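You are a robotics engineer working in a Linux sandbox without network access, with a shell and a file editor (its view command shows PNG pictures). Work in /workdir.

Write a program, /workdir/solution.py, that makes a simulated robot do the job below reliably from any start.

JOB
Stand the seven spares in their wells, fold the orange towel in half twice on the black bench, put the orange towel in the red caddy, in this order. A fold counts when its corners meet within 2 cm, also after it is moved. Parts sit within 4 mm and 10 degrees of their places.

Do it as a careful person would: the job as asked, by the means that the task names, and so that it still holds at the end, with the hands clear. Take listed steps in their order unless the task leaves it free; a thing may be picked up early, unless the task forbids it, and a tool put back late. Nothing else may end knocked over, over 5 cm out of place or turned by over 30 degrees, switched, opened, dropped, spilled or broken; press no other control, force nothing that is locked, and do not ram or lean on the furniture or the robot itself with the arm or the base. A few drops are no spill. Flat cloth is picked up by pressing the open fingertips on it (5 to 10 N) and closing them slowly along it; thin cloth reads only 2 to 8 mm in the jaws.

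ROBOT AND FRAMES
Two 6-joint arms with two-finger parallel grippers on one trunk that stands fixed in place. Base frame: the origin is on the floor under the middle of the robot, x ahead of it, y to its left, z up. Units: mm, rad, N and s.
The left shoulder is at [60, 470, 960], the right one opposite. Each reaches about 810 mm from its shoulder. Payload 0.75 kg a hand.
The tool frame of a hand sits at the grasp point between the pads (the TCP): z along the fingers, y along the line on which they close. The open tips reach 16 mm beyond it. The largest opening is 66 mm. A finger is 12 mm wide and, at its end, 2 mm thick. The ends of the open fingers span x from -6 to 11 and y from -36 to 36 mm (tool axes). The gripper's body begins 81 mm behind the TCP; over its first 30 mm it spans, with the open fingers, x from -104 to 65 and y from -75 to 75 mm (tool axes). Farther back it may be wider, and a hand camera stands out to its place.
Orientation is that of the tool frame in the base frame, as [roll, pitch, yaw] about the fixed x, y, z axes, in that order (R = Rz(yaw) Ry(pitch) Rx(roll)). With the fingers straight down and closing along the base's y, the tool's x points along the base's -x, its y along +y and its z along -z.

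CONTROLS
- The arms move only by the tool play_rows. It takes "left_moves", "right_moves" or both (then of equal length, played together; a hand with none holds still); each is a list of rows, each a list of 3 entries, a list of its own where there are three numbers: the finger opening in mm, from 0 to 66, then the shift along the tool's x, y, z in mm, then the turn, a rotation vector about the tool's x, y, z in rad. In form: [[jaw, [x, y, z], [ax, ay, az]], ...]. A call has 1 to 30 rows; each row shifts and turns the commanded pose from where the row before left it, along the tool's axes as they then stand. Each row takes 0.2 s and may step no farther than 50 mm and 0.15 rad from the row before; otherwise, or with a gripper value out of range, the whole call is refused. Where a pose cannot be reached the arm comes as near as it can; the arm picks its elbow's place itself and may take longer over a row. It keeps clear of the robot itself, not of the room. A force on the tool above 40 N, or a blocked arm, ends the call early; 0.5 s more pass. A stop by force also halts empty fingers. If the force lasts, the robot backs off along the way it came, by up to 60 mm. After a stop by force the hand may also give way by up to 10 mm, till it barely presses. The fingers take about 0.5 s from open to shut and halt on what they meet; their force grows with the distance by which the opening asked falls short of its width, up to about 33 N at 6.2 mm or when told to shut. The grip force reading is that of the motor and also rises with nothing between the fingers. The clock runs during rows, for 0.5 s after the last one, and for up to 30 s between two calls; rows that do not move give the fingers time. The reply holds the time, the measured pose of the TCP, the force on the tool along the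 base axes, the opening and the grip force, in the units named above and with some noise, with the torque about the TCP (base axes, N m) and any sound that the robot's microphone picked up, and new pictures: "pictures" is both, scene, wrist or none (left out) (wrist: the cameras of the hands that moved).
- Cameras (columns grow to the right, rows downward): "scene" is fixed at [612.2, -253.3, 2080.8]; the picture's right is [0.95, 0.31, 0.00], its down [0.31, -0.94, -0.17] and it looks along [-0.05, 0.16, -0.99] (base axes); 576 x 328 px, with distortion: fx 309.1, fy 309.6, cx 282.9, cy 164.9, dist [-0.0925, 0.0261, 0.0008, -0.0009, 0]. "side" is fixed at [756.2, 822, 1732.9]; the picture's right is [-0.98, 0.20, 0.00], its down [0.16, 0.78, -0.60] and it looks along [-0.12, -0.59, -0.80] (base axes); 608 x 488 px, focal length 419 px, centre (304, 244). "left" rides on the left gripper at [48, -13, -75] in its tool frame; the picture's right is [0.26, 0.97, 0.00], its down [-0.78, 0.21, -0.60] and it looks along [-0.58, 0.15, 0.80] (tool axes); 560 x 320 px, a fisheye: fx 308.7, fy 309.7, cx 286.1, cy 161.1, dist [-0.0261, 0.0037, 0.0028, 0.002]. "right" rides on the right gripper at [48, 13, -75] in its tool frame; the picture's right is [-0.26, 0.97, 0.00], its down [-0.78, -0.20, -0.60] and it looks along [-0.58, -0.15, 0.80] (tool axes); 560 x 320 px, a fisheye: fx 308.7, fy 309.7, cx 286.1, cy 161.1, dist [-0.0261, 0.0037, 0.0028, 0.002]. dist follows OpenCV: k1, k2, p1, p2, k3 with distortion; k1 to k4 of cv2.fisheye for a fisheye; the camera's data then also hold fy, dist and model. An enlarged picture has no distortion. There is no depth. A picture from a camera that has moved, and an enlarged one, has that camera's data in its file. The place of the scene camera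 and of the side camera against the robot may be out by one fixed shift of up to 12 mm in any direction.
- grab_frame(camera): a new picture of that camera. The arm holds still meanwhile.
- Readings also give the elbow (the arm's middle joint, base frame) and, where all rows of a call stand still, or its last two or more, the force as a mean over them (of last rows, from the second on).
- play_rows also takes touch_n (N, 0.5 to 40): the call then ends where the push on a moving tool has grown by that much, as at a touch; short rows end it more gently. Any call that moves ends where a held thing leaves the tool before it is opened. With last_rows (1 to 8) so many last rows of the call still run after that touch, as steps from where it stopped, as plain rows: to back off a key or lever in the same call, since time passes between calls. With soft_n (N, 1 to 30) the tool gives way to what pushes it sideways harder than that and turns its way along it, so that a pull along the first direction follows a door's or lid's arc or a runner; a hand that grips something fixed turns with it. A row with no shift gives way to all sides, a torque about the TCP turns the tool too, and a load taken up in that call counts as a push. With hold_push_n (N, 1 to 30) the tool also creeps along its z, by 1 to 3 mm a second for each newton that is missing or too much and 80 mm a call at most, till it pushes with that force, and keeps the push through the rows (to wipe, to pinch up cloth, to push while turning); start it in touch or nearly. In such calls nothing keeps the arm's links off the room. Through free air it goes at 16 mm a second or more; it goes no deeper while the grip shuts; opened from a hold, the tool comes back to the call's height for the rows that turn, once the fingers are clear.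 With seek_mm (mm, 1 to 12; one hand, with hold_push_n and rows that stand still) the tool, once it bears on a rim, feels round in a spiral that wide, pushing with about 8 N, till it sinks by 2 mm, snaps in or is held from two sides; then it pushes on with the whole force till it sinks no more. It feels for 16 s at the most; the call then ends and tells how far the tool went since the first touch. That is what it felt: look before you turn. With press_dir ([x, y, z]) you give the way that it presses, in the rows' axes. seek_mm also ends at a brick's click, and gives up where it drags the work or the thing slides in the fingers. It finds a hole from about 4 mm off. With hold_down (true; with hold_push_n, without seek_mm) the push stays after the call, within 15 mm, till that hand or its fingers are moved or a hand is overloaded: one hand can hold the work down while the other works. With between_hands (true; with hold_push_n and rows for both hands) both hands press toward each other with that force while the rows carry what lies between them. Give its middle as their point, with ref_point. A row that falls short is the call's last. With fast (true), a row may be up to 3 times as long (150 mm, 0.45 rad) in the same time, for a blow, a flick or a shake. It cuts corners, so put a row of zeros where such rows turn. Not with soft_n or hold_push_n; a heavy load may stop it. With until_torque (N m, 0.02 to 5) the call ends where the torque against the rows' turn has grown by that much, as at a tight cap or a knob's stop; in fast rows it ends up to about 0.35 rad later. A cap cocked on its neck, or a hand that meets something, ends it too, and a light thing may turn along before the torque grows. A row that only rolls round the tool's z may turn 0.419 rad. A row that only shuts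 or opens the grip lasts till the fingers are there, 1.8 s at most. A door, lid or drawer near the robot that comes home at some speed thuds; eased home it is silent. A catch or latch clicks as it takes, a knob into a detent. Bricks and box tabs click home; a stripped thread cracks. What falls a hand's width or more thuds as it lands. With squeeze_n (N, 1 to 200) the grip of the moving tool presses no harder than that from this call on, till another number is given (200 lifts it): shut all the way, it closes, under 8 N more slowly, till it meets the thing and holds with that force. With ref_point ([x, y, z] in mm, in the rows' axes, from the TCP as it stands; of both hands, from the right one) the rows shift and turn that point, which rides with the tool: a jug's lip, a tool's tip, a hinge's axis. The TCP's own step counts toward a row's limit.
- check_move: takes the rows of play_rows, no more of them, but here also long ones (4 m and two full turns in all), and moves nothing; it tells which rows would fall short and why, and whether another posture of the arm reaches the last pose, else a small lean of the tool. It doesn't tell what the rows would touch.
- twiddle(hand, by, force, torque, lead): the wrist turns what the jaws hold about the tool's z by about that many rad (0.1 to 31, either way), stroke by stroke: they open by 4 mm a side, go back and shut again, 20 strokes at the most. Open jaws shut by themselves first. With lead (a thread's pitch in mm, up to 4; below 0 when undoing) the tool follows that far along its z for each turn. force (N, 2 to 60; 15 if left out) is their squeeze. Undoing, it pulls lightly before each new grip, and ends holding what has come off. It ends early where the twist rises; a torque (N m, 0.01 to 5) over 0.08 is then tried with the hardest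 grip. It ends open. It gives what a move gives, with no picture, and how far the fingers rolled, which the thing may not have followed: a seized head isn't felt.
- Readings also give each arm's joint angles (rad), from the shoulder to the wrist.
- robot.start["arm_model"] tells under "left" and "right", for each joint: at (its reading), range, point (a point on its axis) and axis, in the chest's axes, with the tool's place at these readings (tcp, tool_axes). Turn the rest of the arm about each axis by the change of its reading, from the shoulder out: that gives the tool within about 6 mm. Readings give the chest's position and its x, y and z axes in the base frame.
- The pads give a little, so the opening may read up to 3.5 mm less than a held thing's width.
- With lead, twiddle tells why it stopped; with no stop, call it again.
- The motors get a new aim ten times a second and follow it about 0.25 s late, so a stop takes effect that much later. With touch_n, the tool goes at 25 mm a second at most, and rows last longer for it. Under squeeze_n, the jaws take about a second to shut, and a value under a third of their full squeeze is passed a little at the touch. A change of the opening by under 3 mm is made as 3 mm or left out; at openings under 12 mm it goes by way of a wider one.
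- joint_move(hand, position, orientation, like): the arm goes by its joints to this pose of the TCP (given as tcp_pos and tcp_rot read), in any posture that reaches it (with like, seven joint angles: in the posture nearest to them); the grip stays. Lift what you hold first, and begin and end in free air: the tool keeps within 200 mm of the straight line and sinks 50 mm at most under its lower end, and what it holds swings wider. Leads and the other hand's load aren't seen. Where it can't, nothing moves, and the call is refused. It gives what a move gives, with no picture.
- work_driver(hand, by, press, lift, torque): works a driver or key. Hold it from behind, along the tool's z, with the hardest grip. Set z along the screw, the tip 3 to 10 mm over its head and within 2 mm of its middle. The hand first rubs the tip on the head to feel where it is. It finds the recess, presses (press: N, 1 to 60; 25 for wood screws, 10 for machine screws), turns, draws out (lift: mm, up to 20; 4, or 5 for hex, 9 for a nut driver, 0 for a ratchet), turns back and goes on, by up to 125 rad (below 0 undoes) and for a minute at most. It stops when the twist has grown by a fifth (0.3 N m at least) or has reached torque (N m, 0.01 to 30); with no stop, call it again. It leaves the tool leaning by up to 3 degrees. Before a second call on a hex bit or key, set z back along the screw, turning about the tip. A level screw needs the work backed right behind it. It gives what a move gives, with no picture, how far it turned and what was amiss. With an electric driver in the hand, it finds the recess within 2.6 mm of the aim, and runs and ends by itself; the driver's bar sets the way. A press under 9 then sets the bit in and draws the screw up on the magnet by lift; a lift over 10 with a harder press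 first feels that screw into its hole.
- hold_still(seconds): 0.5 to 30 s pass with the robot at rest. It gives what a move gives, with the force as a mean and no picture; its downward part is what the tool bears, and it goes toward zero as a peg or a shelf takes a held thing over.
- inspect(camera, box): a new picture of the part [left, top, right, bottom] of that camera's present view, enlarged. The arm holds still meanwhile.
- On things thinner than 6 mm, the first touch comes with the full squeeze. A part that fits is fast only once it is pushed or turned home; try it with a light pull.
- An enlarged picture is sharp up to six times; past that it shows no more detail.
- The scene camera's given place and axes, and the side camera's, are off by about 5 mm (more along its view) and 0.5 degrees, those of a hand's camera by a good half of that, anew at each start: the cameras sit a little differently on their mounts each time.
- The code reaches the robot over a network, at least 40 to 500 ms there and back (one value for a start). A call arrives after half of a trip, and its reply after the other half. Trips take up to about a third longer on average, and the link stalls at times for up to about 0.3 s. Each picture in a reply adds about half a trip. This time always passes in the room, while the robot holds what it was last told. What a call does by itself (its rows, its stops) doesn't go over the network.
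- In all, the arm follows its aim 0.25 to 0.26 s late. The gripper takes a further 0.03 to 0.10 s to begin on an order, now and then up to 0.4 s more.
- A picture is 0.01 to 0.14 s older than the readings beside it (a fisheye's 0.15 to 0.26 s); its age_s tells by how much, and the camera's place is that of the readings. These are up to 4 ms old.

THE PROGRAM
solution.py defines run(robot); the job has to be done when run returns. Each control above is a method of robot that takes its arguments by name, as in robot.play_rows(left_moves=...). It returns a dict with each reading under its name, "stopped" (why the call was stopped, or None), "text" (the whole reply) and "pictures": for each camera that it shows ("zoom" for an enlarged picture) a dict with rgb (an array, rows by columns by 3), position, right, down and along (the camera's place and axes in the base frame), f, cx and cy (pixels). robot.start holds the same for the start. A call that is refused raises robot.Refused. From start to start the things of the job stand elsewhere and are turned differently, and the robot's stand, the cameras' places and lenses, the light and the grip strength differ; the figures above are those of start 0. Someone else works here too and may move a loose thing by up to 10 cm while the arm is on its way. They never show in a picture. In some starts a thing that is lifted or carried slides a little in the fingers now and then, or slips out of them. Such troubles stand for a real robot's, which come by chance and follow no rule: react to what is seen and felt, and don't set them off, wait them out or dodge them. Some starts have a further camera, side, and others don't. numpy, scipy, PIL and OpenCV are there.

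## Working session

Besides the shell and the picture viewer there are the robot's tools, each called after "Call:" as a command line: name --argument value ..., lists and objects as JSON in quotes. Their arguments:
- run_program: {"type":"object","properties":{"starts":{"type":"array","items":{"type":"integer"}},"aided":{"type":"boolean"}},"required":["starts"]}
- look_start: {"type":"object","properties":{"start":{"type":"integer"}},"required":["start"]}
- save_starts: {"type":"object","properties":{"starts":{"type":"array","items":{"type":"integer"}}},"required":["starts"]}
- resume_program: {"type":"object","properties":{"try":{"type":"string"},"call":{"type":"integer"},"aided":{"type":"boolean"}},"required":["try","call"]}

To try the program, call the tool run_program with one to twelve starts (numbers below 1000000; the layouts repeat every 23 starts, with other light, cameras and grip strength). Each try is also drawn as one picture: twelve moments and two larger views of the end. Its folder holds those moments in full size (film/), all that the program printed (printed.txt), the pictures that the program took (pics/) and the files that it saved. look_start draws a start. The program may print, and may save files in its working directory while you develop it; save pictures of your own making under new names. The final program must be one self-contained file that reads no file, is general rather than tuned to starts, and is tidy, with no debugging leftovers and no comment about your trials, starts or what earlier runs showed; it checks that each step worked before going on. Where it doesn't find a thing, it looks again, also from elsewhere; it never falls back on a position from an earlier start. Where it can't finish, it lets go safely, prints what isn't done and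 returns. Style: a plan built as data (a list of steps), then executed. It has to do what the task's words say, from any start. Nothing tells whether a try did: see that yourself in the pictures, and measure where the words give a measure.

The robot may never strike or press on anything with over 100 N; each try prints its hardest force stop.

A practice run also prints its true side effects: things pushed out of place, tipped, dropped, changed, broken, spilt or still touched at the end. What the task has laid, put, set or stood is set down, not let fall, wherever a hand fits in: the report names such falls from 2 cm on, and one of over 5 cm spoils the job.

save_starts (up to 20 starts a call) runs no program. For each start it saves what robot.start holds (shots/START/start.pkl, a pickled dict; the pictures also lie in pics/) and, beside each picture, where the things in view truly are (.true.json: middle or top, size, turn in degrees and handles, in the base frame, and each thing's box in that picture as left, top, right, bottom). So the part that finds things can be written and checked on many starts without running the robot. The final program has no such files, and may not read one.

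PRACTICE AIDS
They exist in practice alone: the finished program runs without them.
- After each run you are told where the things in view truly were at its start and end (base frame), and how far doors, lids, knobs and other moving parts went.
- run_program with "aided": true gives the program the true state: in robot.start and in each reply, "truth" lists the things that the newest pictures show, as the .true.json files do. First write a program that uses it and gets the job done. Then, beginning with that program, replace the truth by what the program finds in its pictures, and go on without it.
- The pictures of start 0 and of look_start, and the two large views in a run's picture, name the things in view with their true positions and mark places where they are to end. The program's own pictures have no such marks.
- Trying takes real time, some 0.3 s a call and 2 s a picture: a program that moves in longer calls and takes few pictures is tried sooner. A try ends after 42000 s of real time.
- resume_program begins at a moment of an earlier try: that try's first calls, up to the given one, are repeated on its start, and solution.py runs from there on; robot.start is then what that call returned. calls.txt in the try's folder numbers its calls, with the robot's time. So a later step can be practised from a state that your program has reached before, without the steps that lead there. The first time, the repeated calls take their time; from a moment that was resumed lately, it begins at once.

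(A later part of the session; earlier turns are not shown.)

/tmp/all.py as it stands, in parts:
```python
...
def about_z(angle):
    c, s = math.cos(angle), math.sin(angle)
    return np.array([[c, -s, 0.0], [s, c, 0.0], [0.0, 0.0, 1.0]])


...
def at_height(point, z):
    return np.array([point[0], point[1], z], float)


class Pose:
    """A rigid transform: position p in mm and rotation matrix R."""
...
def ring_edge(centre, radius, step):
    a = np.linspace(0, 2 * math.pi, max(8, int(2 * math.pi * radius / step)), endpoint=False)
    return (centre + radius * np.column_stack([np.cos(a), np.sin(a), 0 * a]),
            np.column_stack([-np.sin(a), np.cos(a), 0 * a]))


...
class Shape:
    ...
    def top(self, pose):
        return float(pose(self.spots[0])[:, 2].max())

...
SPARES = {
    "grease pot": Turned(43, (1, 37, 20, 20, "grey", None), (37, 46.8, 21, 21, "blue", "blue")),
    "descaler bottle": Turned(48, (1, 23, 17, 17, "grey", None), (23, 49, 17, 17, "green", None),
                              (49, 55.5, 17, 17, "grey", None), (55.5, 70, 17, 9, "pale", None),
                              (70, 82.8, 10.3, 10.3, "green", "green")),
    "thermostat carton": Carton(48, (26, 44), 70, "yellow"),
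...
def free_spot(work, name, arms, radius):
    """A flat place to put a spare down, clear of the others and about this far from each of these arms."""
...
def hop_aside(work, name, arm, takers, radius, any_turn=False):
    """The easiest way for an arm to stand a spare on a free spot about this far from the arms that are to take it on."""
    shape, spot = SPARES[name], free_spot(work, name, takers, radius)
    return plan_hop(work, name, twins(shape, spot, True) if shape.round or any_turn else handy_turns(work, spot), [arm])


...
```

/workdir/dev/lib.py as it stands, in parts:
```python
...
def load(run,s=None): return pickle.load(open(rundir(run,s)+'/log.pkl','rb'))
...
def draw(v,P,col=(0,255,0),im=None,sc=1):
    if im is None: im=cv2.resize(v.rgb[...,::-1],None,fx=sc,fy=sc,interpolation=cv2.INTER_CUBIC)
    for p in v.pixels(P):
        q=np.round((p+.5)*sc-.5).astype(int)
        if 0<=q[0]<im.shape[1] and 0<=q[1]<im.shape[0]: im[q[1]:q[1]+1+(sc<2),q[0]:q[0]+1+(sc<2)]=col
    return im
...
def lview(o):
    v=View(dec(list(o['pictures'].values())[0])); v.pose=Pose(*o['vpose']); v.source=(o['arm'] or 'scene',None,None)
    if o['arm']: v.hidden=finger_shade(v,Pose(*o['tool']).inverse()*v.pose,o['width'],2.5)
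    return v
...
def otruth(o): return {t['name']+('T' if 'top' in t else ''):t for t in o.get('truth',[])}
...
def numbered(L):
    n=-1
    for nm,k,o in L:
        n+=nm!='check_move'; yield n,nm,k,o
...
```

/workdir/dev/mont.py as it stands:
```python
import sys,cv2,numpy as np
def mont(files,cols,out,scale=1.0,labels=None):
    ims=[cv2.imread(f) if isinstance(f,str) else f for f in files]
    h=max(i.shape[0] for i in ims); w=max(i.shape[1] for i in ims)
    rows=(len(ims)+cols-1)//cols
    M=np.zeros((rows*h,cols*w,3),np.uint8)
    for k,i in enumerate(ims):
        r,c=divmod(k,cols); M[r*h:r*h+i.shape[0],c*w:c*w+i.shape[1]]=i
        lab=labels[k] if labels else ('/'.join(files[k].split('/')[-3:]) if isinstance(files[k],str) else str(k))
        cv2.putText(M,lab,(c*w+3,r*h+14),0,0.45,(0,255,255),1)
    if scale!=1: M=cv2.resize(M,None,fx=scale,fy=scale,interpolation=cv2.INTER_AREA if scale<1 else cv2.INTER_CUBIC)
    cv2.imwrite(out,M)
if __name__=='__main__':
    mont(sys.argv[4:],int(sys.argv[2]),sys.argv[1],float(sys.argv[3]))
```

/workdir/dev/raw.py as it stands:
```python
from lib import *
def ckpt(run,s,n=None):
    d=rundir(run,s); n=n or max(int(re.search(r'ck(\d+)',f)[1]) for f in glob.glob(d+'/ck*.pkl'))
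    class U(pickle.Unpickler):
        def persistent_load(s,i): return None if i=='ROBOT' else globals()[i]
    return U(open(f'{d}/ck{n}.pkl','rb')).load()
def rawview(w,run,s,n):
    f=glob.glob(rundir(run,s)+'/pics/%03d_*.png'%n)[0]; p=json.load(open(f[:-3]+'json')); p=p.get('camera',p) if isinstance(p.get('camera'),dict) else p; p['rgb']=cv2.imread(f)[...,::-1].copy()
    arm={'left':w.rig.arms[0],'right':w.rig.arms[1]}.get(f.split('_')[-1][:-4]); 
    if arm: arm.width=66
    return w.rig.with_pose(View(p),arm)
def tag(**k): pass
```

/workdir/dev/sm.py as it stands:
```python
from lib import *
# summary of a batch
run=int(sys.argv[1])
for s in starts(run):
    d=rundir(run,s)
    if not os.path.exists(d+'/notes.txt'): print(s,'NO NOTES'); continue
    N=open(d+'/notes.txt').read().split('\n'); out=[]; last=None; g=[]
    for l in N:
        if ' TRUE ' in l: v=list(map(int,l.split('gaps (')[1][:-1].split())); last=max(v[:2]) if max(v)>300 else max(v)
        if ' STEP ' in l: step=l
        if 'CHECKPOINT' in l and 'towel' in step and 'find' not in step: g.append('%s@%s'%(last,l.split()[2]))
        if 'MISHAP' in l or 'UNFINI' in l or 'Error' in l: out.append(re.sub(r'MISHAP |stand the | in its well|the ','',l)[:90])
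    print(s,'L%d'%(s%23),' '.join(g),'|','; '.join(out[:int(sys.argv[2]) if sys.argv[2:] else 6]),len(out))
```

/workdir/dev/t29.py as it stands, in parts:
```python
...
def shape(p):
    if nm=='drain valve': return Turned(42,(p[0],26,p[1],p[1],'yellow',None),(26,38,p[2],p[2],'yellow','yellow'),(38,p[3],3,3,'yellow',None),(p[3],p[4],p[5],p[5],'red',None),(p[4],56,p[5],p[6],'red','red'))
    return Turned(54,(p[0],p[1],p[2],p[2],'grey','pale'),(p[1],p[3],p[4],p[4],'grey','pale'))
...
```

Call:
run_program --starts '[224,225,226,227,229,230,231,232,233,234,235,236]' --aided true

```text
start 224: the program ran to its end; ended at 954 s after 605 calls; force stops 0; side effects: none; picture: runs/079_start224/film.png
truly, at the start (base frame, mm): grease pot middle [552.0, 302.0, 772.0], turned -140.0 degrees; small descaler bottle middle [655.0, 334.0, 790.0], turned 134.0 degrees; yellow thermostat carton middle [291.0, 328.0, 783.0], turned 167.0 degrees; drain valve middle [283.0, 494.0, 776.0], turned -38.0 degrees; anode rod middle [439.0, 411.0, 797.0], turned -90.0 degrees; sealant stick middle [350.0, 363.0, 784.0], turned -79.0 degrees; blue lamp carton middle [420.0, 305.0, 776.0], turned 10.0 degrees; orange towel middle [441.0, 38.0, 753.0], its own corners [[326.0, -169.0, 751.0], [578.0, -152.0, 753.0], [550.0, 245.0, 751.0], [307.0, 229.0, 751.0]], 97% lying open; black bench top [592.0, 19.0, 748.0], turned -89.0 degrees; red caddy top [463.0, -379.0, 752.0], turned -89.0 degrees; red caddy middle [462.0, -343.0, 763.0], turned -89.0 degrees
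truly, at the end (base frame, mm): grease pot middle [600.0, -230.0, 776.0], turned 132.0 degrees; small descaler bottle middle [546.0, -231.0, 794.0], turned 59.0 degrees; yellow thermostat carton middle [499.0, -231.0, 787.0], turned 90.0 degrees; drain valve middle [452.0, -231.0, 780.0], turned 153.0 degrees; anode rod middle [408.0, -232.0, 801.0], turned -149.0 degrees; sealant stick middle [365.0, -233.0, 788.0], turned -168.0 degrees; blue lamp carton middle [319.0, -234.0, 780.0], turned -90.0 degrees; orange towel middle [462.0, -380.0, 764.0], its own corners [[362.0, -331.0, 761.0], [363.0, -334.0, 755.0], [367.0, -330.0, 773.0], [357.0, -330.0, 768.0]], 27% lying open; black bench top [592.0, 19.0, 748.0], turned -89.0 degrees; red caddy top [463.0, -379.0, 752.0], turned -89.0 degrees

start 225: the program ran to its end; ended at 1097 s after 757 calls; force stops 0; side effects: none; picture: runs/079_start225/film.png
truly, at the start (base frame, mm): grease pot middle [275.0, 309.0, 758.0], turned 30.0 degrees; small descaler bottle middle [410.0, 282.0, 776.0], turned -123.0 degrees; yellow thermostat carton middle [614.0, 379.0, 769.0], turned 113.0 degrees; drain valve middle [499.0, 349.0, 762.0], turned 36.0 degrees; anode rod middle [373.0, 412.0, 783.0], turned -57.0 degrees; sealant stick middle [589.0, 477.0, 770.0], turned -57.0 degrees; blue lamp carton middle [559.0, 413.0, 762.0], turned -156.0 degrees; orange towel middle [461.0, 39.0, 739.0], its own corners [[296.0, -131.0, 737.0], [544.0, -180.0, 739.0], [621.0, 210.0, 737.0], [381.0, 258.0, 737.0]], 97% lying open; black bench top [568.0, -21.0, 734.0], turned -94.0 degrees; red caddy top [407.0, -407.0, 738.0], turned -94.0 degrees; red caddy middle [409.0, -371.0, 749.0], turned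 -94.0 degrees; rumpled blue t-shirt middle [558.0, 1017.0, 744.0], its own corners (two of the hem, then the upper outer ends) [[716.0, 1238.0, 736.0], [594.0, 1430.0, 737.0], [346.0, 1026.0, 741.0], [686.0, 668.0, 735.0]], the middle of its top edge [354.0, 827.0, 736.0], 53% lying open
truly, at the end (base frame, mm): grease pot middle [556.0, -270.0, 762.0], turned 44.0 degrees; small descaler bottle middle [501.0, -266.0, 780.0], turned -160.0 degrees; yellow thermostat carton middle [454.0, -264.0, 773.0], turned -94.0 degrees; drain valve middle [407.0, -260.0, 766.0], turned -48.0 degrees; anode rod middle [362.0, -257.0, 787.0], turned -152.0 degrees; sealant stick middle [321.0, -254.0, 774.0], turned -149.0 degrees; blue lamp carton middle [276.0, -250.0, 766.0], turned 88.0 degrees; orange towel middle [405.0, -403.0, 752.0], its own corners [[318.0, -345.0, 747.0], [316.0, -345.0, 741.0], [315.0, -351.0, 759.0], [299.0, -353.0, 754.0]], 26% lying open; black bench top [568.0, -21.0, 734.0], turned -94.0 degrees; red caddy top [407.0, -407.0, 738.0], turned -94.0 degrees; red caddy middle [409.0, -371.0, 749.0], turned -94.0 degrees
While trying to stand the thermostat carton in its well: the right hand lost its hold
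While trying to stand the thermostat carton in its well: the thermostat carton lies otherwise than it seemed
While trying to stand the thermostat carton in its well: the thermostat carton lies otherwise than it seemed
While trying to stand the anode rod in its well: the left hand lost its hold
While trying to stand the anode rod in its well: the anode rod lies otherwise than it seemed

start 226: the program ran to its end; ended at 1244 s after 660 calls; force stops 0; side effects: none; picture: runs/079_start226/film.png
truly, at the start (base frame, mm): grease pot middle [622.0, 350.0, 755.0], turned 98.0 degrees; small descaler bottle middle [346.0, 362.0, 773.0], turned 58.0 degrees; yellow thermostat carton middle [492.0, 305.0, 766.0], turned -144.0 degrees; drain valve middle [408.0, 294.0, 759.0], turned -60.0 degrees; anode rod middle [404.0, 416.0, 779.0], turned -100.0 degrees; sealant stick middle [730.0, 275.0, 767.0], turned 158.0 degrees; blue lamp carton middle [509.0, 367.0, 758.0], turned -144.0 degrees; orange towel middle [454.0, 7.0, 736.0], its own corners [[295.0, -169.0, 734.0], [544.0, -209.0, 736.0], [607.0, 184.0, 734.0], [366.0, 223.0, 734.0]], 97% lying open; black bench top [608.0, -71.0, 731.0], turned -95.0 degrees; red caddy top [441.0, -454.0, 735.0], turned -95.0 degrees; red caddy middle [444.0, -418.0, 746.0], turned -95.0 degrees
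truly, at the end (base frame, mm): grease pot middle [592.0, -319.0, 759.0], turned 32.0 degrees; small descaler bottle middle [537.0, -315.0, 777.0], turned 16.0 degrees; yellow thermostat carton middle [491.0, -312.0, 770.0], turned 85.0 degrees; drain valve middle [445.0, -307.0, 763.0], turned -125.0 degrees; anode rod middle [400.0, -303.0, 783.0], turned -174.0 degrees; sealant stick middle [357.0, -300.0, 771.0], turned 90.0 degrees; blue lamp carton middle [312.0, -296.0, 762.0], turned 175.0 degrees; orange towel middle [437.0, -452.0, 747.0], its own corners [[343.0, -392.0, 744.0], [345.0, -393.0, 738.0], [347.0, -395.0, 756.0], [338.0, -390.0, 750.0]], 27% lying open; black bench top [608.0, -71.0, 731.0], turned -95.0 degrees; red caddy top [441.0, -454.0, 735.0], turned -95.0 degrees
While trying to stand the grease pot in its well: the grease pot slid in the fingers
While trying to stand the descaler bottle in its well: the left hand lost its hold

start 227: the program ran to its end; ended at 882 s after 621 calls; force stops 0; side effects: none; picture: runs/079_start227/film.png
truly, at the start (base frame, mm): grease pot middle [466.0, 427.0, 754.0], turned 89.0 degrees; small descaler bottle middle [300.0, 301.0, 772.0], turned -124.0 degrees; yellow thermostat carton middle [675.0, 263.0, 765.0], turned 85.0 degrees; drain valve middle [367.0, 259.0, 758.0], turned -80.0 degrees; anode rod middle [346.0, 382.0, 779.0], turned -103.0 degrees; sealant stick middle [263.0, 476.0, 766.0], turned -113.0 degrees; blue lamp carton middle [653.0, 347.0, 758.0], turned 88.0 degrees; orange towel middle [405.0, 42.0, 735.0], its own corners [[284.0, -161.0, 733.0], [536.0, -152.0, 735.0], [521.0, 245.0, 733.0], [277.0, 237.0, 733.0]], 97% lying open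; black bench top [533.0, -14.0, 730.0], turned -92.0 degrees; red caddy top [384.0, -405.0, 734.0], turned -92.0 degrees; red caddy middle [385.0, -369.0, 745.0], turned -92.0 degrees
truly, at the end (base frame, mm): grease pot middle [529.0, -262.0, 758.0], turned 10.0 degrees; small descaler bottle middle [474.0, -260.0, 776.0], turned 173.0 degrees; yellow thermostat carton middle [427.0, -260.0, 769.0], turned -91.0 degrees; drain valve middle [379.0, -257.0, 762.0], turned -134.0 degrees; anode rod middle [336.0, -256.0, 783.0], turned -179.0 degrees; sealant stick middle [293.0, -254.0, 770.0], turned 81.0 degrees; blue lamp carton middle [247.0, -253.0, 762.0], turned -1.0 degrees; orange towel middle [382.0, -400.0, 746.0], its own corners [[294.0, -337.0, 742.0], [299.0, -335.0, 737.0], [296.0, -336.0, 754.0], [287.0, -342.0, 750.0]], 27% lying open; black bench top [533.0, -14.0, 730.0], turned -92.0 degrees; red caddy top [384.0, -405.0, 734.0], turned -92.0 degrees; red caddy middle [385.0, -369.0, 745.0], turned -92.0 degrees

start 229: the program ran to its end; ended at 1123 s after 608 calls; force stops 0; side effects: none; picture: runs/079_start229/film.png
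truly, at the start (base frame, mm): grease pot middle [652.0, 312.0, 764.0], turned -127.0 degrees; small descaler bottle middle [695.0, 390.0, 782.0], turned 124.0 degrees; yellow thermostat carton middle [451.0, 407.0, 775.0], turned -94.0 degrees; drain valve middle [582.0, 460.0, 768.0], turned 62.0 degrees; anode rod middle [539.0, 402.0, 788.0], turned -84.0 degrees; sealant stick middle [496.0, 313.0, 776.0], turned 121.0 degrees; blue lamp carton middle [417.0, 506.0, 767.0], turned -98.0 degrees; orange towel middle [464.0, 3.0, 744.0], its own corners [[330.0, -192.0, 743.0], [583.0, -199.0, 745.0], [593.0, 199.0, 743.0], [349.0, 206.0, 743.0]], 97% lying open; black bench top [649.0, -23.0, 740.0], turned -89.0 degrees; red caddy top [520.0, -421.0, 744.0], turned -89.0 degrees; red caddy middle [520.0, -385.0, 755.0], turned -89.0 degrees
truly, at the end (base frame, mm): grease pot middle [658.0, -272.0, 768.0], turned -168.0 degrees; small descaler bottle middle [603.0, -272.0, 786.0], turned 33.0 degrees; yellow thermostat carton middle [556.0, -274.0, 779.0], turned -89.0 degrees; drain valve middle [509.0, -274.0, 772.0], turned 4.0 degrees; anode rod middle [463.0, -273.0, 792.0], turned -143.0 degrees; sealant stick middle [421.0, -276.0, 780.0], turned 62.0 degrees; blue lamp carton middle [377.0, -277.0, 771.0], turned -178.0 degrees; orange towel middle [516.0, -417.0, 755.0], its own corners [[411.0, -379.0, 752.0], [412.0, -373.0, 747.0], [419.0, -374.0, 764.0], [405.0, -381.0, 760.0]], 27% lying open; black bench top [649.0, -23.0, 740.0], turned -89.0 degrees; red caddy top [520.0, -421.0, 744.0], turned -89.0 degrees

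start 230: the program ran to its end; ended at 1019 s after 614 calls; force stops 0; side effects: none; picture: runs/079_start230/film.png
truly, at the start (base frame, mm): grease pot middle [616.0, 390.0, 754.0], turned 169.0 degrees; small descaler bottle middle [665.0, 169.0, 772.0], turned -12.0 degrees; yellow thermostat carton middle [484.0, 342.0, 765.0], turned 51.0 degrees; drain valve middle [375.0, 391.0, 759.0], turned 23.0 degrees; anode rod middle [540.0, 325.0, 779.0], turned -77.0 degrees; sealant stick middle [389.0, 493.0, 766.0], turned 89.0 degrees; blue lamp carton middle [492.0, 274.0, 758.0], turned 52.0 degrees; orange towel middle [505.0, 7.0, 735.0], its own corners [[385.0, -198.0, 733.0], [638.0, -187.0, 736.0], [619.0, 211.0, 733.0], [375.0, 200.0, 733.0]], 97% lying open; black bench top [664.0, -25.0, 730.0], turned -92.0 degrees; red caddy top [513.0, -415.0, 734.0], turned -92.0 degrees
truly, at the end (base frame, mm): grease pot middle [659.0, -274.0, 758.0], turned 123.0 degrees; small descaler bottle middle [604.0, -272.0, 776.0], turned -25.0 degrees; yellow thermostat carton middle [558.0, -270.0, 769.0], turned 88.0 degrees; drain valve middle [510.0, -268.0, 762.0], turned -70.0 degrees; anode rod middle [466.0, -265.0, 783.0], turned -122.0 degrees; sealant stick middle [423.0, -265.0, 770.0], turned -4.0 degrees; blue lamp carton middle [378.0, -262.0, 762.0], turned -2.0 degrees; orange towel middle [515.0, -408.0, 748.0], its own corners [[417.0, -367.0, 742.0], [415.0, -372.0, 737.0], [419.0, -362.0, 754.0], [402.0, -385.0, 753.0]], 26% lying open; black bench top [664.0, -25.0, 730.0], turned -92.0 degrees; red caddy top [513.0, -415.0, 734.0], turned -92.0 degrees

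start 231: the program ran to its end; ended at 2889 s after 1978 calls; force stops 0; side effects: none; picture: runs/079_start231/film.png
truly, at the start (base frame, mm): grease pot middle [610.0, 338.0, 758.0], turned 177.0 degrees; small descaler bottle middle [305.0, 315.0, 776.0], turned -118.0 degrees; yellow thermostat carton middle [424.0, 337.0, 769.0], turned -13.0 degrees; drain valve middle [415.0, 518.0, 762.0], turned 112.0 degrees; anode rod middle [431.0, 416.0, 783.0], turned -47.0 degrees; sealant stick middle [583.0, 497.0, 770.0], turned -133.0 degrees; blue lamp carton middle [466.0, 515.0, 762.0], turned 95.0 degrees; orange towel middle [422.0, 80.0, 739.0], its own corners [[326.0, -136.0, 737.0], [576.0, -98.0, 739.0], [514.0, 295.0, 737.0], [272.0, 259.0, 737.0]], 97% lying open; black bench top [631.0, 43.0, 734.0], turned -85.0 degrees; red caddy top [530.0, -363.0, 738.0], turned -85.0 degrees
truly, at the end (base frame, mm): grease pot middle [657.0, -205.0, 762.0], turned 106.0 degrees; small descaler bottle middle [604.0, -209.0, 780.0], turned -173.0 degrees; yellow thermostat carton middle [556.0, -214.0, 773.0], turned -84.0 degrees; drain valve middle [510.0, -217.0, 766.0], turned 3.0 degrees; anode rod middle [465.0, -221.0, 787.0], turned -118.0 degrees; sealant stick middle [422.0, -225.0, 774.0], turned 141.0 degrees; blue lamp carton middle [481.0, 435.0, 745.0], turned 85.0 degrees; orange towel middle [422.0, 80.0, 739.0], its own corners [[326.0, -136.0, 737.0], [576.0, -98.0, 739.0], [514.0, 295.0, 737.0], [272.0, 259.0, 737.0]], 97% lying open; black bench top [631.0, 43.0, 734.0], turned -85.0 degrees; red caddy top [531.0, -363.0, 738.0], turned -85.0 degrees
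While trying to stand the lamp carton in its well: the lamp carton isn't in its well yet
While trying to stand the lamp carton in its well: the lamp carton isn't in its well yet
While trying to stand the lamp carton in its well: the lamp carton isn't in its well yet
While trying to stand the lamp carton in its well: the lamp carton isn't in its well yet
While trying to stand the lamp carton in its well: the lamp carton isn't in its well yet
While trying to stand the lamp carton in its well: the lamp carton isn't in its well yet
While trying to stand the lamp carton in its well: the lamp carton isn't in its well yet
While trying to stand the lamp carton in its well: the lamp carton isn't in its well yet
UNFINISHED stand the lamp carton in its well it went wrong 8 times

start 232: the program ran to its end; ended at 967 s after 644 calls; force stops 0; side effects: none; picture: runs/079_start232/film.png
truly, at the start (base frame, mm): grease pot middle [649.0, 457.0, 770.0], turned 80.0 degrees; small descaler bottle middle [382.0, 475.0, 788.0], turned -34.0 degrees; yellow thermostat carton middle [567.0, 262.0, 781.0], turned 150.0 degrees; drain valve middle [553.0, 511.0, 774.0], turned 113.0 degrees; anode rod middle [487.0, 321.0, 795.0], turned -52.0 degrees; sealant stick middle [404.0, 341.0, 782.0], turned 81.0 degrees; blue lamp carton middle [269.0, 275.0, 774.0], turned -91.0 degrees; orange towel middle [452.0, 12.0, 751.0], its own corners [[325.0, -189.0, 749.0], [578.0, -186.0, 751.0], [573.0, 212.0, 749.0], [329.0, 210.0, 749.0]], 98% lying open; black bench top [579.0, -23.0, 746.0], turned -91.0 degrees; red caddy top [434.0, -415.0, 750.0], turned -91.0 degrees; red caddy middle [435.0, -379.0, 761.0], turned -91.0 degrees
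truly, at the end (base frame, mm): grease pot middle [577.0, -271.0, 774.0], turned -24.0 degrees; small descaler bottle middle [523.0, -270.0, 792.0], turned -125.0 degrees; yellow thermostat carton middle [475.0, -269.0, 785.0], turned 89.0 degrees; drain valve middle [430.0, -268.0, 778.0], turned -12.0 degrees; anode rod middle [385.0, -266.0, 799.0], turned -123.0 degrees; sealant stick middle [341.0, -265.0, 786.0], turned -8.0 degrees; blue lamp carton middle [297.0, -264.0, 778.0], turned -91.0 degrees; orange towel middle [435.0, -412.0, 762.0], its own corners [[338.0, -355.0, 759.0], [337.0, -355.0, 753.0], [343.0, -358.0, 771.0], [334.0, -354.0, 766.0]], 27% lying open; black bench top [579.0, -23.0, 746.0], turned -91.0 degrees; red caddy top [434.0, -415.0, 750.0], turned -91.0 degrees; red caddy middle [435.0, -379.0, 761.0], turned -91.0 degrees
While trying to stand the grease pot in its well: the left hand lost its hold

start 233: the program ran to its end; ended at 924 s after 616 calls; force stops 0; side effects: none; picture: runs/079_start233/film.png
truly, at the start (base frame, mm): grease pot middle [379.0, 482.0, 755.0], turned -90.0 degrees; small descaler bottle middle [553.0, 282.0, 773.0], turned -37.0 degrees; yellow thermostat carton middle [680.0, 249.0, 766.0], turned -58.0 degrees; drain valve middle [676.0, 334.0, 759.0], turned 17.0 degrees; anode rod middle [475.0, 347.0, 779.0], turned -121.0 degrees; sealant stick middle [421.0, 428.0, 767.0], turned -96.0 degrees; blue lamp carton middle [394.0, 297.0, 758.0], turned 23.0 degrees; orange towel middle [459.0, 49.0, 735.0], its own corners [[358.0, -165.0, 734.0], [608.0, -132.0, 736.0], [555.0, 262.0, 734.0], [313.0, 231.0, 734.0]], 97% lying open; black bench top [593.0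, -2.0, 731.0], turned -92.0 degrees; red caddy top [445.0, -394.0, 735.0], turned -92.0 degrees; red caddy middle [446.0, -358.0, 746.0], turned -92.0 degrees
truly, at the end (base frame, mm): grease pot middle [590.0, -250.0, 759.0], turned 162.0 degrees; small descaler bottle middle [534.0, -249.0, 777.0], turned -98.0 degrees; yellow thermostat carton middle [487.0, -246.0, 770.0], turned -92.0 degrees; drain valve middle [441.0, -246.0, 763.0], turned -90.0 degrees; anode rod middle [396.0, -244.0, 783.0], turned -167.0 degrees; sealant stick middle [354.0, -242.0, 771.0], turned 169.0 degrees; blue lamp carton middle [308.0, -242.0, 762.0], turned -2.0 degrees; orange towel middle [444.0, -397.0, 746.0], its own corners [[348.0, -343.0, 743.0], [347.0, -343.0, 738.0], [353.0, -341.0, 755.0], [341.0, -346.0, 752.0]], 27% lying open; black bench top [593.0, -2.0, 731.0], turned -92.0 degrees; red caddy top [444.0, -393.0, 735.0], turned -92.0 degrees

start 234: the program ran to its end; ended at 915 s after 593 calls; force stops 0; side effects: none; picture: runs/079_start234/film.png
truly, at the start (base frame, mm): grease pot middle [420.0, 323.0, 757.0], turned 46.0 degrees; small descaler bottle middle [289.0, 490.0, 775.0], turned 40.0 degrees; yellow thermostat carton middle [391.0, 439.0, 768.0], turned 123.0 degrees; drain valve middle [294.0, 571.0, 762.0], turned 87.0 degrees; anode rod middle [275.0, 391.0, 782.0], turned -94.0 degrees; sealant stick middle [702.0, 420.0, 769.0], turned -34.0 degrees; blue lamp carton middle [572.0, 433.0, 761.0], turned 19.0 degrees; orange towel middle [449.0, 48.0, 738.0], its own corners [[339.0, -162.0, 736.0], [591.0, -139.0, 739.0], [554.0, 257.0, 736.0], [311.0, 236.0, 736.0]], 97% lying open; black bench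 top [588.0, 26.0, 734.0], turned -89.0 degrees; red caddy top [459.0, -372.0, 737.0], turned -89.0 degrees; red caddy middle [459.0, -336.0, 748.0], turned -89.0 degrees
truly, at the end (base frame, mm): grease pot middle [595.0, -223.0, 761.0], turned -12.0 degrees; small descaler bottle middle [541.0, -224.0, 779.0], turned 10.0 degrees; yellow thermostat carton middle [494.0, -225.0, 772.0], turned -89.0 degrees; drain valve middle [448.0, -226.0, 765.0], turned -113.0 degrees; anode rod middle [402.0, -226.0, 786.0], turned -107.0 degrees; sealant stick middle [359.0, -227.0, 773.0], turned -138.0 degrees; blue lamp carton middle [316.0, -228.0, 765.0], turned -89.0 degrees; orange towel middle [451.0, -362.0, 750.0], its own corners [[354.0, -318.0, 746.0], [352.0, -318.0, 740.0], [356.0, -319.0, 758.0], [337.0, -323.0, 753.0]], 27% lying open; black bench top [588.0, 26.0, 734.0], turned -89.0 degrees; red caddy top [459.0, -372.0, 737.0], turned -89.0 degrees

start 235: the program ran to its end; ended at 1172 s after 652 calls; force stops 0; side effects: none; picture: runs/079_start235/film.png
truly, at the start (base frame, mm): grease pot middle [325.0, 302.0, 764.0], turned -62.0 degrees; small descaler bottle middle [519.0, 427.0, 782.0], turned -102.0 degrees; yellow thermostat carton middle [279.0, 387.0, 775.0], turned 71.0 degrees; drain valve middle [569.0, 349.0, 768.0], turned -110.0 degrees; anode rod middle [440.0, 438.0, 788.0], turned -76.0 degrees; sealant stick middle [526.0, 491.0, 776.0], turned 84.0 degrees; blue lamp carton middle [648.0, 123.0, 767.0], turned -68.0 degrees; orange towel middle [436.0, 16.0, 744.0], its own corners [[312.0, -186.0, 743.0], [564.0, -180.0, 745.0], [554.0, 217.0, 743.0], [310.0, 213.0, 743.0]], 97% lying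 open; black bench top [534.0, -29.0, 740.0], turned -94.0 degrees; red caddy top [372.0, -415.0, 744.0], turned -94.0 degrees; red caddy middle [375.0, -379.0, 755.0], turned -94.0 degrees
truly, at the end (base frame, mm): grease pot middle [521.0, -279.0, 768.0], turned -141.0 degrees; small descaler bottle middle [467.0, -274.0, 786.0], turned 133.0 degrees; yellow thermostat carton middle [419.0, -272.0, 779.0], turned -93.0 degrees; drain valve middle [373.0, -268.0, 772.0], turned 175.0 degrees; anode rod middle [329.0, -264.0, 792.0], turned -169.0 degrees; sealant stick middle [286.0, -262.0, 780.0], turned 3.0 degrees; blue lamp carton middle [241.0, -259.0, 771.0], turned 177.0 degrees; orange towel middle [370.0, -411.0, 755.0], its own corners [[264.0, -357.0, 752.0], [279.0, -355.0, 747.0], [279.0, -362.0, 765.0], [263.0, -369.0, 760.0]], 27% lying open; black bench top [534.0, -29.0, 740.0], turned -94.0 degrees; red caddy top [372.0, -415.0, 744.0], turned -94.0 degrees; red caddy middle [375.0, -379.0, 755.0], turned -94.0 degrees

start 236: the program ran to its end; ended at 913 s after 620 calls; force stops 0; side effects: none; picture: runs/079_start236/film.png
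truly, at the start (base frame, mm): grease pot middle [499.0, 285.0, 772.0], turned 77.0 degrees; small descaler bottle middle [423.0, 320.0, 790.0], turned -180.0 degrees; yellow thermostat carton middle [712.0, 207.0, 783.0], turned -84.0 degrees; drain valve middle [442.0, 455.0, 776.0], turned -147.0 degrees; anode rod middle [312.0, 341.0, 796.0], turned -107.0 degrees; sealant stick middle [575.0, 544.0, 784.0], turned 19.0 degrees; blue lamp carton middle [388.0, 443.0, 775.0], turned 57.0 degrees; orange towel middle [418.0, 7.0, 753.0], its own corners [[288.0, -191.0, 751.0], [541.0, -193.0, 753.0], [543.0, 205.0, 751.0], [299.0, 208.0, 751.0]], 97% lying open; black bench top [586.0, -19.0, 748.0], turned -94.0 degrees; red caddy top [425.0, -405.0, 752.0], turned -94.0 degrees; red caddy middle [428.0, -369.0, 763.0], turned -94.0 degrees
truly, at the end (base frame, mm): grease pot middle [574.0, -267.0, 776.0], turned -30.0 degrees; small descaler bottle middle [520.0, -263.0, 794.0], turned 114.0 degrees; yellow thermostat carton middle [473.0, -261.0, 787.0], turned 86.0 degrees; drain valve middle [426.0, -257.0, 780.0], turned 88.0 degrees; anode rod middle [381.0, -254.0, 800.0], turned -170.0 degrees; sealant stick middle [339.0, -252.0, 788.0], turned -87.0 degrees; blue lamp carton middle [294.0, -249.0, 779.0], turned -3.0 degrees; orange towel middle [423.0, -407.0, 763.0], its own corners [[326.0, -350.0, 761.0], [328.0, -350.0, 755.0], [333.0, -348.0, 773.0], [323.0, -346.0, 768.0]], 27% lying open; black bench top [586.0, -19.0, 748.0], turned -94.0 degrees; red caddy top [425.0, -405.0, 752.0], turned -94.0 degrees; red caddy middle [428.0, -369.0, 763.0], turned -94.0 degrees
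```

```bash
cd /workdir/dev && python3 sm.py 79 2 | cut -c1-150; sed -n '/STEP stand the lamp/,$p' ../runs/079_start231/notes.txt | sed 's/  */ /g' | grep -vE "inch|towel" | cut -c1-170 | head -50
```

```text
224 L17 7@528 10@550 12@561 10@584 10@586 |  0
225 L18 6@680 17@702 17@713 21@736 21@738 | [227] thermostat carton right hand lost its hold; [262] thermostat carton thermostat carton lies otherwise
226 L19 3@591 9@613 9@615 10@639 10@641 | [73] grease pot grease pot slid in fingers; [168] descaler bottle left hand lost its hold 2
227 L20 5@544 15@566 11@577 14@600 14@602 |  0
229 L22 9@530 16@552 11@563 16@587 16@589 |  0
230 L0 16@537 28@559 25@570 29@593 29@595 |  0
231 L1  | [622] lamp carton lamp carton isn't yet; [809] lamp carton lamp carton isn't yet 9
232 L2 12@567 13@589 14@600 10@623 10@625 | [69] grease pot left hand lost its hold 1
233 L3 5@539 16@561 12@572 13@595 13@597 |  0
234 L4 4@516 18@538 16@549 19@572 19@574 |  0
235 L5 8@577 18@599 15@610 21@633 21@635 |  0
236 L6 4@552 13@574 13@576 10@599 10@601 |  0
[430] STEP stand the lamp carton in its well
[435] HOP lamp carton left 1.00 [467.6 513.6 735.5][ 0.7 -0.2 6.1] [384.2 0.1 740.3][ 0. 0. -46.] [ 0. 0. 42.][180. 0. 180.]
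[437] sight lamp carton (0.69 1.00 [ 6.6 -0.3 -0.9 -0.2 -0.6 0.4])
[440] sight lamp carton (0.67 1.00 [-0.3 0.7 -1. 0.2 0.4 -0.1])
[441] at [-0.1 0.7 -2.8 -0. -0.1 0.2]
[442] shut 21.10 11.70 [-2.1 -0. -4.4 -0.2 0.6 0.2]
[444] hold 0 0.61 1.00 [-0.2 -0.4 -0. 0.4 -0.2 1. ]
[448] hold 0 0.65 1.00 [ 0.2 -0.4 -0.4 0.2 0.4 0.5]
[449] steer 6 [ 0.5 -2.3 4.6 -0.3 0. -0.2] [-0.5 0.7 1. ]
[450] down [ 1.6 -4. -5.5 -0.7 -0.2 -0.2] [-0.3 0.7 1.9]
[455] sight lamp carton (0.42 0.58 [ 22.3 -59.6 15.6 -74. -51. -14. ])
[460] HOP lamp carton left 10.56 [406.3 -63. 750.5][-156.3 -89. 91.6] [515.6 429.7 747.3][ -5. -90. 0.] [ 7.9 0. 43.4][180. -80. 180.]
[462] sight lamp carton (0.64 1.00 [ 2. -0.9 -0.7 0.4 -0.9 -0.2])
[465] sight lamp carton (0.63 1.00 [ 0.2 0.5 -0.3 0.2 -0.6 -0. ])
[466] at [-1. -0.3 -0.2 0. 0.2 0.1]
[467] shut 21.10 11.50 [-1.5 -0.8 -0.5 0. 0.2 0.2]
[469] hold 0 0.66 1.00 [-1. 1. 0.2 -0.2 -0.6 -1.8]
[473] hold 0 0.65 1.00 [-0.2 0. 0. -0.1 -0.6 0.1]
[474] steer 6 [-2.2 -0.8 3.8 -0.1 0.2 -0.3] [-2.5 -0.2 1.1]
[475] down [-1.2 -0.3 -2.5 -0.1 0.1 -0.2] [-2.9 -0.1 2.2]
[480] sight lamp carton (0.56 1.00 [-0.3 -0.7 0. -0.1 -0.3 -0.4])
[485] HOP lamp carton left 4.53 [507.6 429.8 745. ][-146.8 -89.5 140.8] [515.6 429.7 747.3][ -5. -90. 0.] [12. 0. 32.9][ 0. -90. 0.]
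[487] sight lamp carton (0.74 1.00 [ 5.6 -1.1 0.5 0.3 -0.6 0.5])
[490] sight lamp carton (0.75 1.00 [-0.5 0.3 0.1 0.1 -0.1 -0.1])
[493] at [-0.6 -2.3 0.4 0. -0.1 -0.4]
[494] shut 20.90 11.70 [-0.6 -2. 0.5 0. -0.1 -0.3]
[496] hold 0 0.56 1.00 [-0.9 -0.2 0.1 -0.5 -0.8 -0. ]
[498] hold 0 0.57 1.00 [-0.1 0.1 0.1 -0.3 -0.1 -0.1]
[499] steer 6 [ 1.7 -0.6 8.8 0.2 -0.6 0.2] [ 0.4 -0.2 0.9]
[500] down [ 1.5 -0.4 -1.8 0.3 -0.3 0.2] [-0.1 -0.1 0.9]
[505] sight lamp carton (0.70 1.00 [-0.7 -0.3 0.1 -0. -0.5 0.3])
[510] HOP lamp carton left 4.40 [511. 429.7 745.7][176.4 -89.1 178.4] [515.6 429.7 747.3][ -5. -90. 0.] [ 8. 0. 32.8][ 0. -90. 0.]
[512] sight lamp carton (0.72 1.00 [ 5.6 -0.6 0.2 0.4 -0.6 0.6])
[515] sight lamp carton (0.73 1.00 [-0.2 0.3 -0.3 0.8 -0.1 -0. ])
[516] at [-0.7 -1.5 -0.3 0.2 0.2 0. ]
[517] shut 21.10 11.40 [-0.6 -2.6 -0.7 -0.1 0.3 0. ]
[519] hold 0 0.52 1.00 [-0.3 0.1 -0. -0.3 -0.6 -0.3]
[521] hold 0 0.55 1.00 [-0.1 0.2 0.1 -0.4 -0. -0.3]
[522] steer 6 [ 2.3 -0.4 5.8 -0. -0.3 0.1] [-2.2 -0. 1.1]
[523] down [ 1.9 -0.4 -2. 0. -0.2 0. ] [-2.7 -0.1 2. ]
[528] sight lamp carton (0.65 1.00 [-0.7 -0.8 0.1 -0.1 -0.5 0.2])
[533] HOP lamp carton left 4.47 [511.4 429.7 745.6][-169. -89.2 163.5] [515.6 429.7 747.3][ -5. -90. 0.] [12. 0. 32.8][ 0. -90. 0.]
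[535] sight lamp carton (0.69 1.00 [ 5.5 -0.7 0.2 0.4 -0.5 0.6])
[538] sight lamp carton (0.69 1.00 [-0.3 0.3 -0.1 0.8 -0.2 -0.1])
[539] at [-0.5 0. -0.2 -0. 0. -0.1]
[540] shut 21.10 11.80 [-2.5 0.2 -2.5 -0.1 0.4 0.3]
[542] hold 0 0.50 1.00 [-0.3 -0.1 0. -0. -0.8 0. ]
[544] hold 0 0.52 1.00 [-0.3 0.7 0.5 -0.5 -0.1 -0.7]
[545] steer 6 [ 0.7 -1.1 6.6 -0.1 -0.1 -0.1] [ 0.3 -0.4 0.9]
[546] down [ 0.3 -1.4 -1.8 -0.1 -0.1 -0.1] [ 0.2 -0.2 1.4]
```

```bash
cd /workdir/dev && cat ../src/50_kinematics.py | sed -n 1,62p; cat > t94.py <<'EOF'
from raw import *
import time
w=ckpt(79,231,430); w.roughness=lambda p:0
n='lamp carton'; arm=w.arms[0]; print(arm.link.shoulder,w.top.corners, free_spot(w,n,[arm],430).p)
for n in ('lamp carton','thermostat carton','grease pot','sealant stick'):
  keep=w.spares[n]
  for r in (330,380,430,480):
    out=[]
    for a in range(0,360,60):
        w.spares[n]=Pose(at_height(arm.link.shoulder+[r,0,0],w.bench),about_z(np.radians(a)))*SPARES[n].stances['lying'][0]
        hs=[hop_aside(w,n,arm,[arm],rr,True) for rr in (450,360)]
        out.append('/'.join('%.0f'%h.cost if h else '-' for h in hs))
    print(n,r,out)
  w.spares[n]=keep
EOF
python3 t94.py
```

```text
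# ---------------------------------------------------------------- arm kinematics

class Linkage:
    """The geometry of one arm: waist, shoulder, elbow and a three-axis wrist."""

    def __init__(self, model, chest):
        joints = [i for i, (low, high) in enumerate(model["range"]) if high > low]
        undo, points, axes = Pose(chest), [], []
        for i in joints:
            point, axis = np.array(model["point"][i]), unit(model["axis"][i])
            points.append(undo(point))
            axes.append(np.round(undo.R @ axis))
            back = turn(-axis * model["at"][i])
            undo = undo * Pose(point - back @ point, back)
        self.points = np.array(points)
        self.signs, self.axes = np.sum(axes, axis=1), np.abs(axes)
        self.limits = np.sort(np.array(model["range"])[joints] * self.signs[:, None])
        self.tcp = undo(model["tcp"])
        self.shoulder = self.points[1]
        self.upper = self.points[2] - self.points[1]
        self.fore = length(self.points[4] - self.points[2])
        self.hand = length(self.tcp - self.points[4])
        self.span = length(self.upper) + self.fore

    def chain(self, q):
        """The tool's pose, and each joint's place and axis, at these joint angles."""
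        pose, points, axes = Pose(), [], []
        for point, axis, angle in zip(self.points, self.axes, q):
            points.append(pose(point))
            axes.append(pose.R @ axis)
            R = turn(axis * angle)
            pose = pose * Pose(point - R @ point, R)
        return pose * Pose(self.tcp), np.array(points), np.array(axes)

    def forward(self, q):
        return self.chain(q)[0]

    def jacobian(self, q, point=None):
        pose, points, axes = self.chain(q)
        return np.vstack([np.cross(axes, (pose.p if point is None else point) - points).T, axes.T])

    def inverse(self, pose):
        """Joint angles for a tool pose, with the elbow up and the wrist bent downward."""
        wrist = pose.p - self.hand * pose.R[:, 2] - self.shoulder
        upper, slant = length(self.upper), math.atan2(self.upper[0], self.upper[2])
        far = float(np.clip(length(wrist), 60.0, self.span - 2))
        bend = math.acos((far ** 2 - upper ** 2 - self.fore ** 2) / (2 * upper * self.fore))
        lift = math.atan2(self.fore * math.sin(bend), upper + self.fore * math.cos(bend))
        waist, elbow = heading(wrist), bend + slant
        shoulder = math.atan2(length(wrist[:2]), wrist[2]) - lift - slant
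        W = (about_z(waist) @ turn([0, shoulder + elbow, 0])).T @ pose.R
        return np.array([waist, shoulder, elbow, math.atan2(W[1, 2], W[0, 2]),
                         math.acos(np.clip(W[2, 2], -1, 1)), math.atan2(W[2, 1], -W[2, 0])])

    def ease(self, pose):
        """How far the pose is from the limits of the arm, in rad; negative where it can't be held well."""
        q = self.inverse(pose)
        stretch = (self.span - 8 - length(pose.p - self.hand * pose.R[:, 2] - self.shoulder)) / 100
        return float(min(np.min(q - self.limits[:, 0]) - 0.12, np.min(self.limits[:, 1] - q) - 0.12,
                         q[4] - 0.2, 1.9 - abs(q[3]), stretch))


[ 59.9 469.8 960. ] [[ 348.56 -571.71  736.32]
 [1026.09 -513.85  736.32]
 [ 925.67  661.87  736.32]
 [ 248.14  604.01  736.32]] [488.16 432.13 736.32]
lamp carton 330 ['6/6', '6/6', '6/6', '-/-', '6/6', '6/6']
lamp carton 380 ['6/6', '6/6', '6/6', '-/-', '6/6', '6/6']
lamp carton 430 ['6/6', '6/6', '6/6', '-/-', '6/6', '6/6']
lamp carton 480 ['8/8', '6/6', '6/6', '-/-', '6/6', '6/6']
thermostat carton 330 ['5/5', '5/6', '6/5', '-/-', '6/5', '5/5']
thermostat carton 380 ['-/-', '5/5', '-/-', '-/-', '5/5', '5/5']
thermostat carton 430 ['5/5', '-/-', '5/5', '-/-', '5/5', '5/5']
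thermostat carton 480 ['8/8', '6/6', '6/6', '-/-', '5/5', '6/6']
grease pot 330 ['5/4', '5/5', '5/4', '-/-', '5/4', '4/4']
grease pot 380 ['-/-', '5/5', '-/-', '-/-', '5/4', '4/4']
grease pot 430 ['5/5', '-/-', '5/4', '-/-', '5/4', '4/4']
grease pot 480 ['13/8', '5/5', '6/5', '-/-', '5/4', '5/5']
sealant stick 330 ['5/5', '5/6', '6/5', '-/-', '6/5', '5/5']
sealant stick 380 ['10/10', '5/6', '11/11', '-/-', '5/5', '5/5']
sealant stick 430 ['5/5', '22/17', '6/5', '15/14', '5/5', '5/5']
sealant stick 480 ['13/8', '6/6', '6/6', '15/14', '5/5', '6/6']
```

```bash
cd /workdir/dev && cat > t95.py <<'EOF'
from lib import *
L=load(79,231); ims=[];lab=[]
for n,nm,k,o in numbered(L):
    if 430<=n<=456 and o['pictures'] and nm!='start':
        v=lview(o); t=otruth(o).get('blue lamp carton'); print(n,k,t and (t['centre'],t.get('tilt'),t['foot_top_z']))
        if n in (433,448,455):
            im=draw(v,ring_edge([384.2,0.1,740],15,1)[0],sc=1); f=600/im.shape[0]; ims.append(cv2.resize(im,None,fx=f,fy=f)); lab.append(str(n))
mont(ims,2,'/workdir/view/a.png',labels=lab)
EOF
python3 t95.py; grep -n "def roughness" -A22 ../src/38_cloth.py
```

```text
430 {'camera': 'right'} ([466.0, 515.0, 762.0], 0, [734.0, 789.0])
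432 {'camera': 'scene', 'box': [145, 195, 284, 328]} ([466.0, 515.0, 762.0], 0, [734.0, 789.0])
433 {'camera': 'scene'} ([466.0, 515.0, 762.0], 0, [734.0, 789.0])
434 {'camera': 'scene', 'box': [189, 84, 333, 240]} ([466.0, 515.0, 762.0], 0, [734.0, 789.0])
435 {'camera': 'scene', 'box': [293, 39, 389, 116]} ([466.0, 515.0, 762.0], 0, [734.0, 789.0])
437 {'camera': 'left'} ([466.0, 515.0, 762.0], 0, [734.0, 789.0])
440 {'camera': 'left'} ([466.0, 515.0, 762.0], 0, [734.0, 789.0])
444 {'camera': 'left'} ([466.0, 515.0, 796.0], 0, [769.0, 824.0])
448 {'camera': 'left'} ([380.0, 4.0, 799.0], 1, [771.0, 826.0])
455 {'camera': 'left'} ([395.0, -35.0, 751.0], 90, [740.0, 762.0])
163:def roughness(view, towel, points):
164-    """How much the shading tells of wrinkles round these points of the open towel."""
165-    plan = Plan(Pose(towel.middle + 4 * UP, about_z(heading(towel.across))), (150, 225), 2.0)
166-    plain = cv2.erode((plan.of(view, orangeness(view)) > 0.9).astype(np.float32), plan.disc(6))
167-    light = plan.of(view, np.log(view.rgb[..., :2].mean(axis=2, dtype=np.float32) + 10))
168-    fine, broad = (cv2.GaussianBlur(light * plain, (0, 0), blur) / (cv2.GaussianBlur(plain, (0, 0), blur) + 1e-6)
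169-                   for blur in (2, 7))
170-    shade = cv2.GaussianBlur(np.abs(fine - broad) * plain, (0, 0), 3)
171-    return plan.at(cv2.GaussianBlur(cv2.dilate(shade, plan.disc(24)), (0, 0), 4), points) / np.percentile(shade, 99.5)
172-
173-
```

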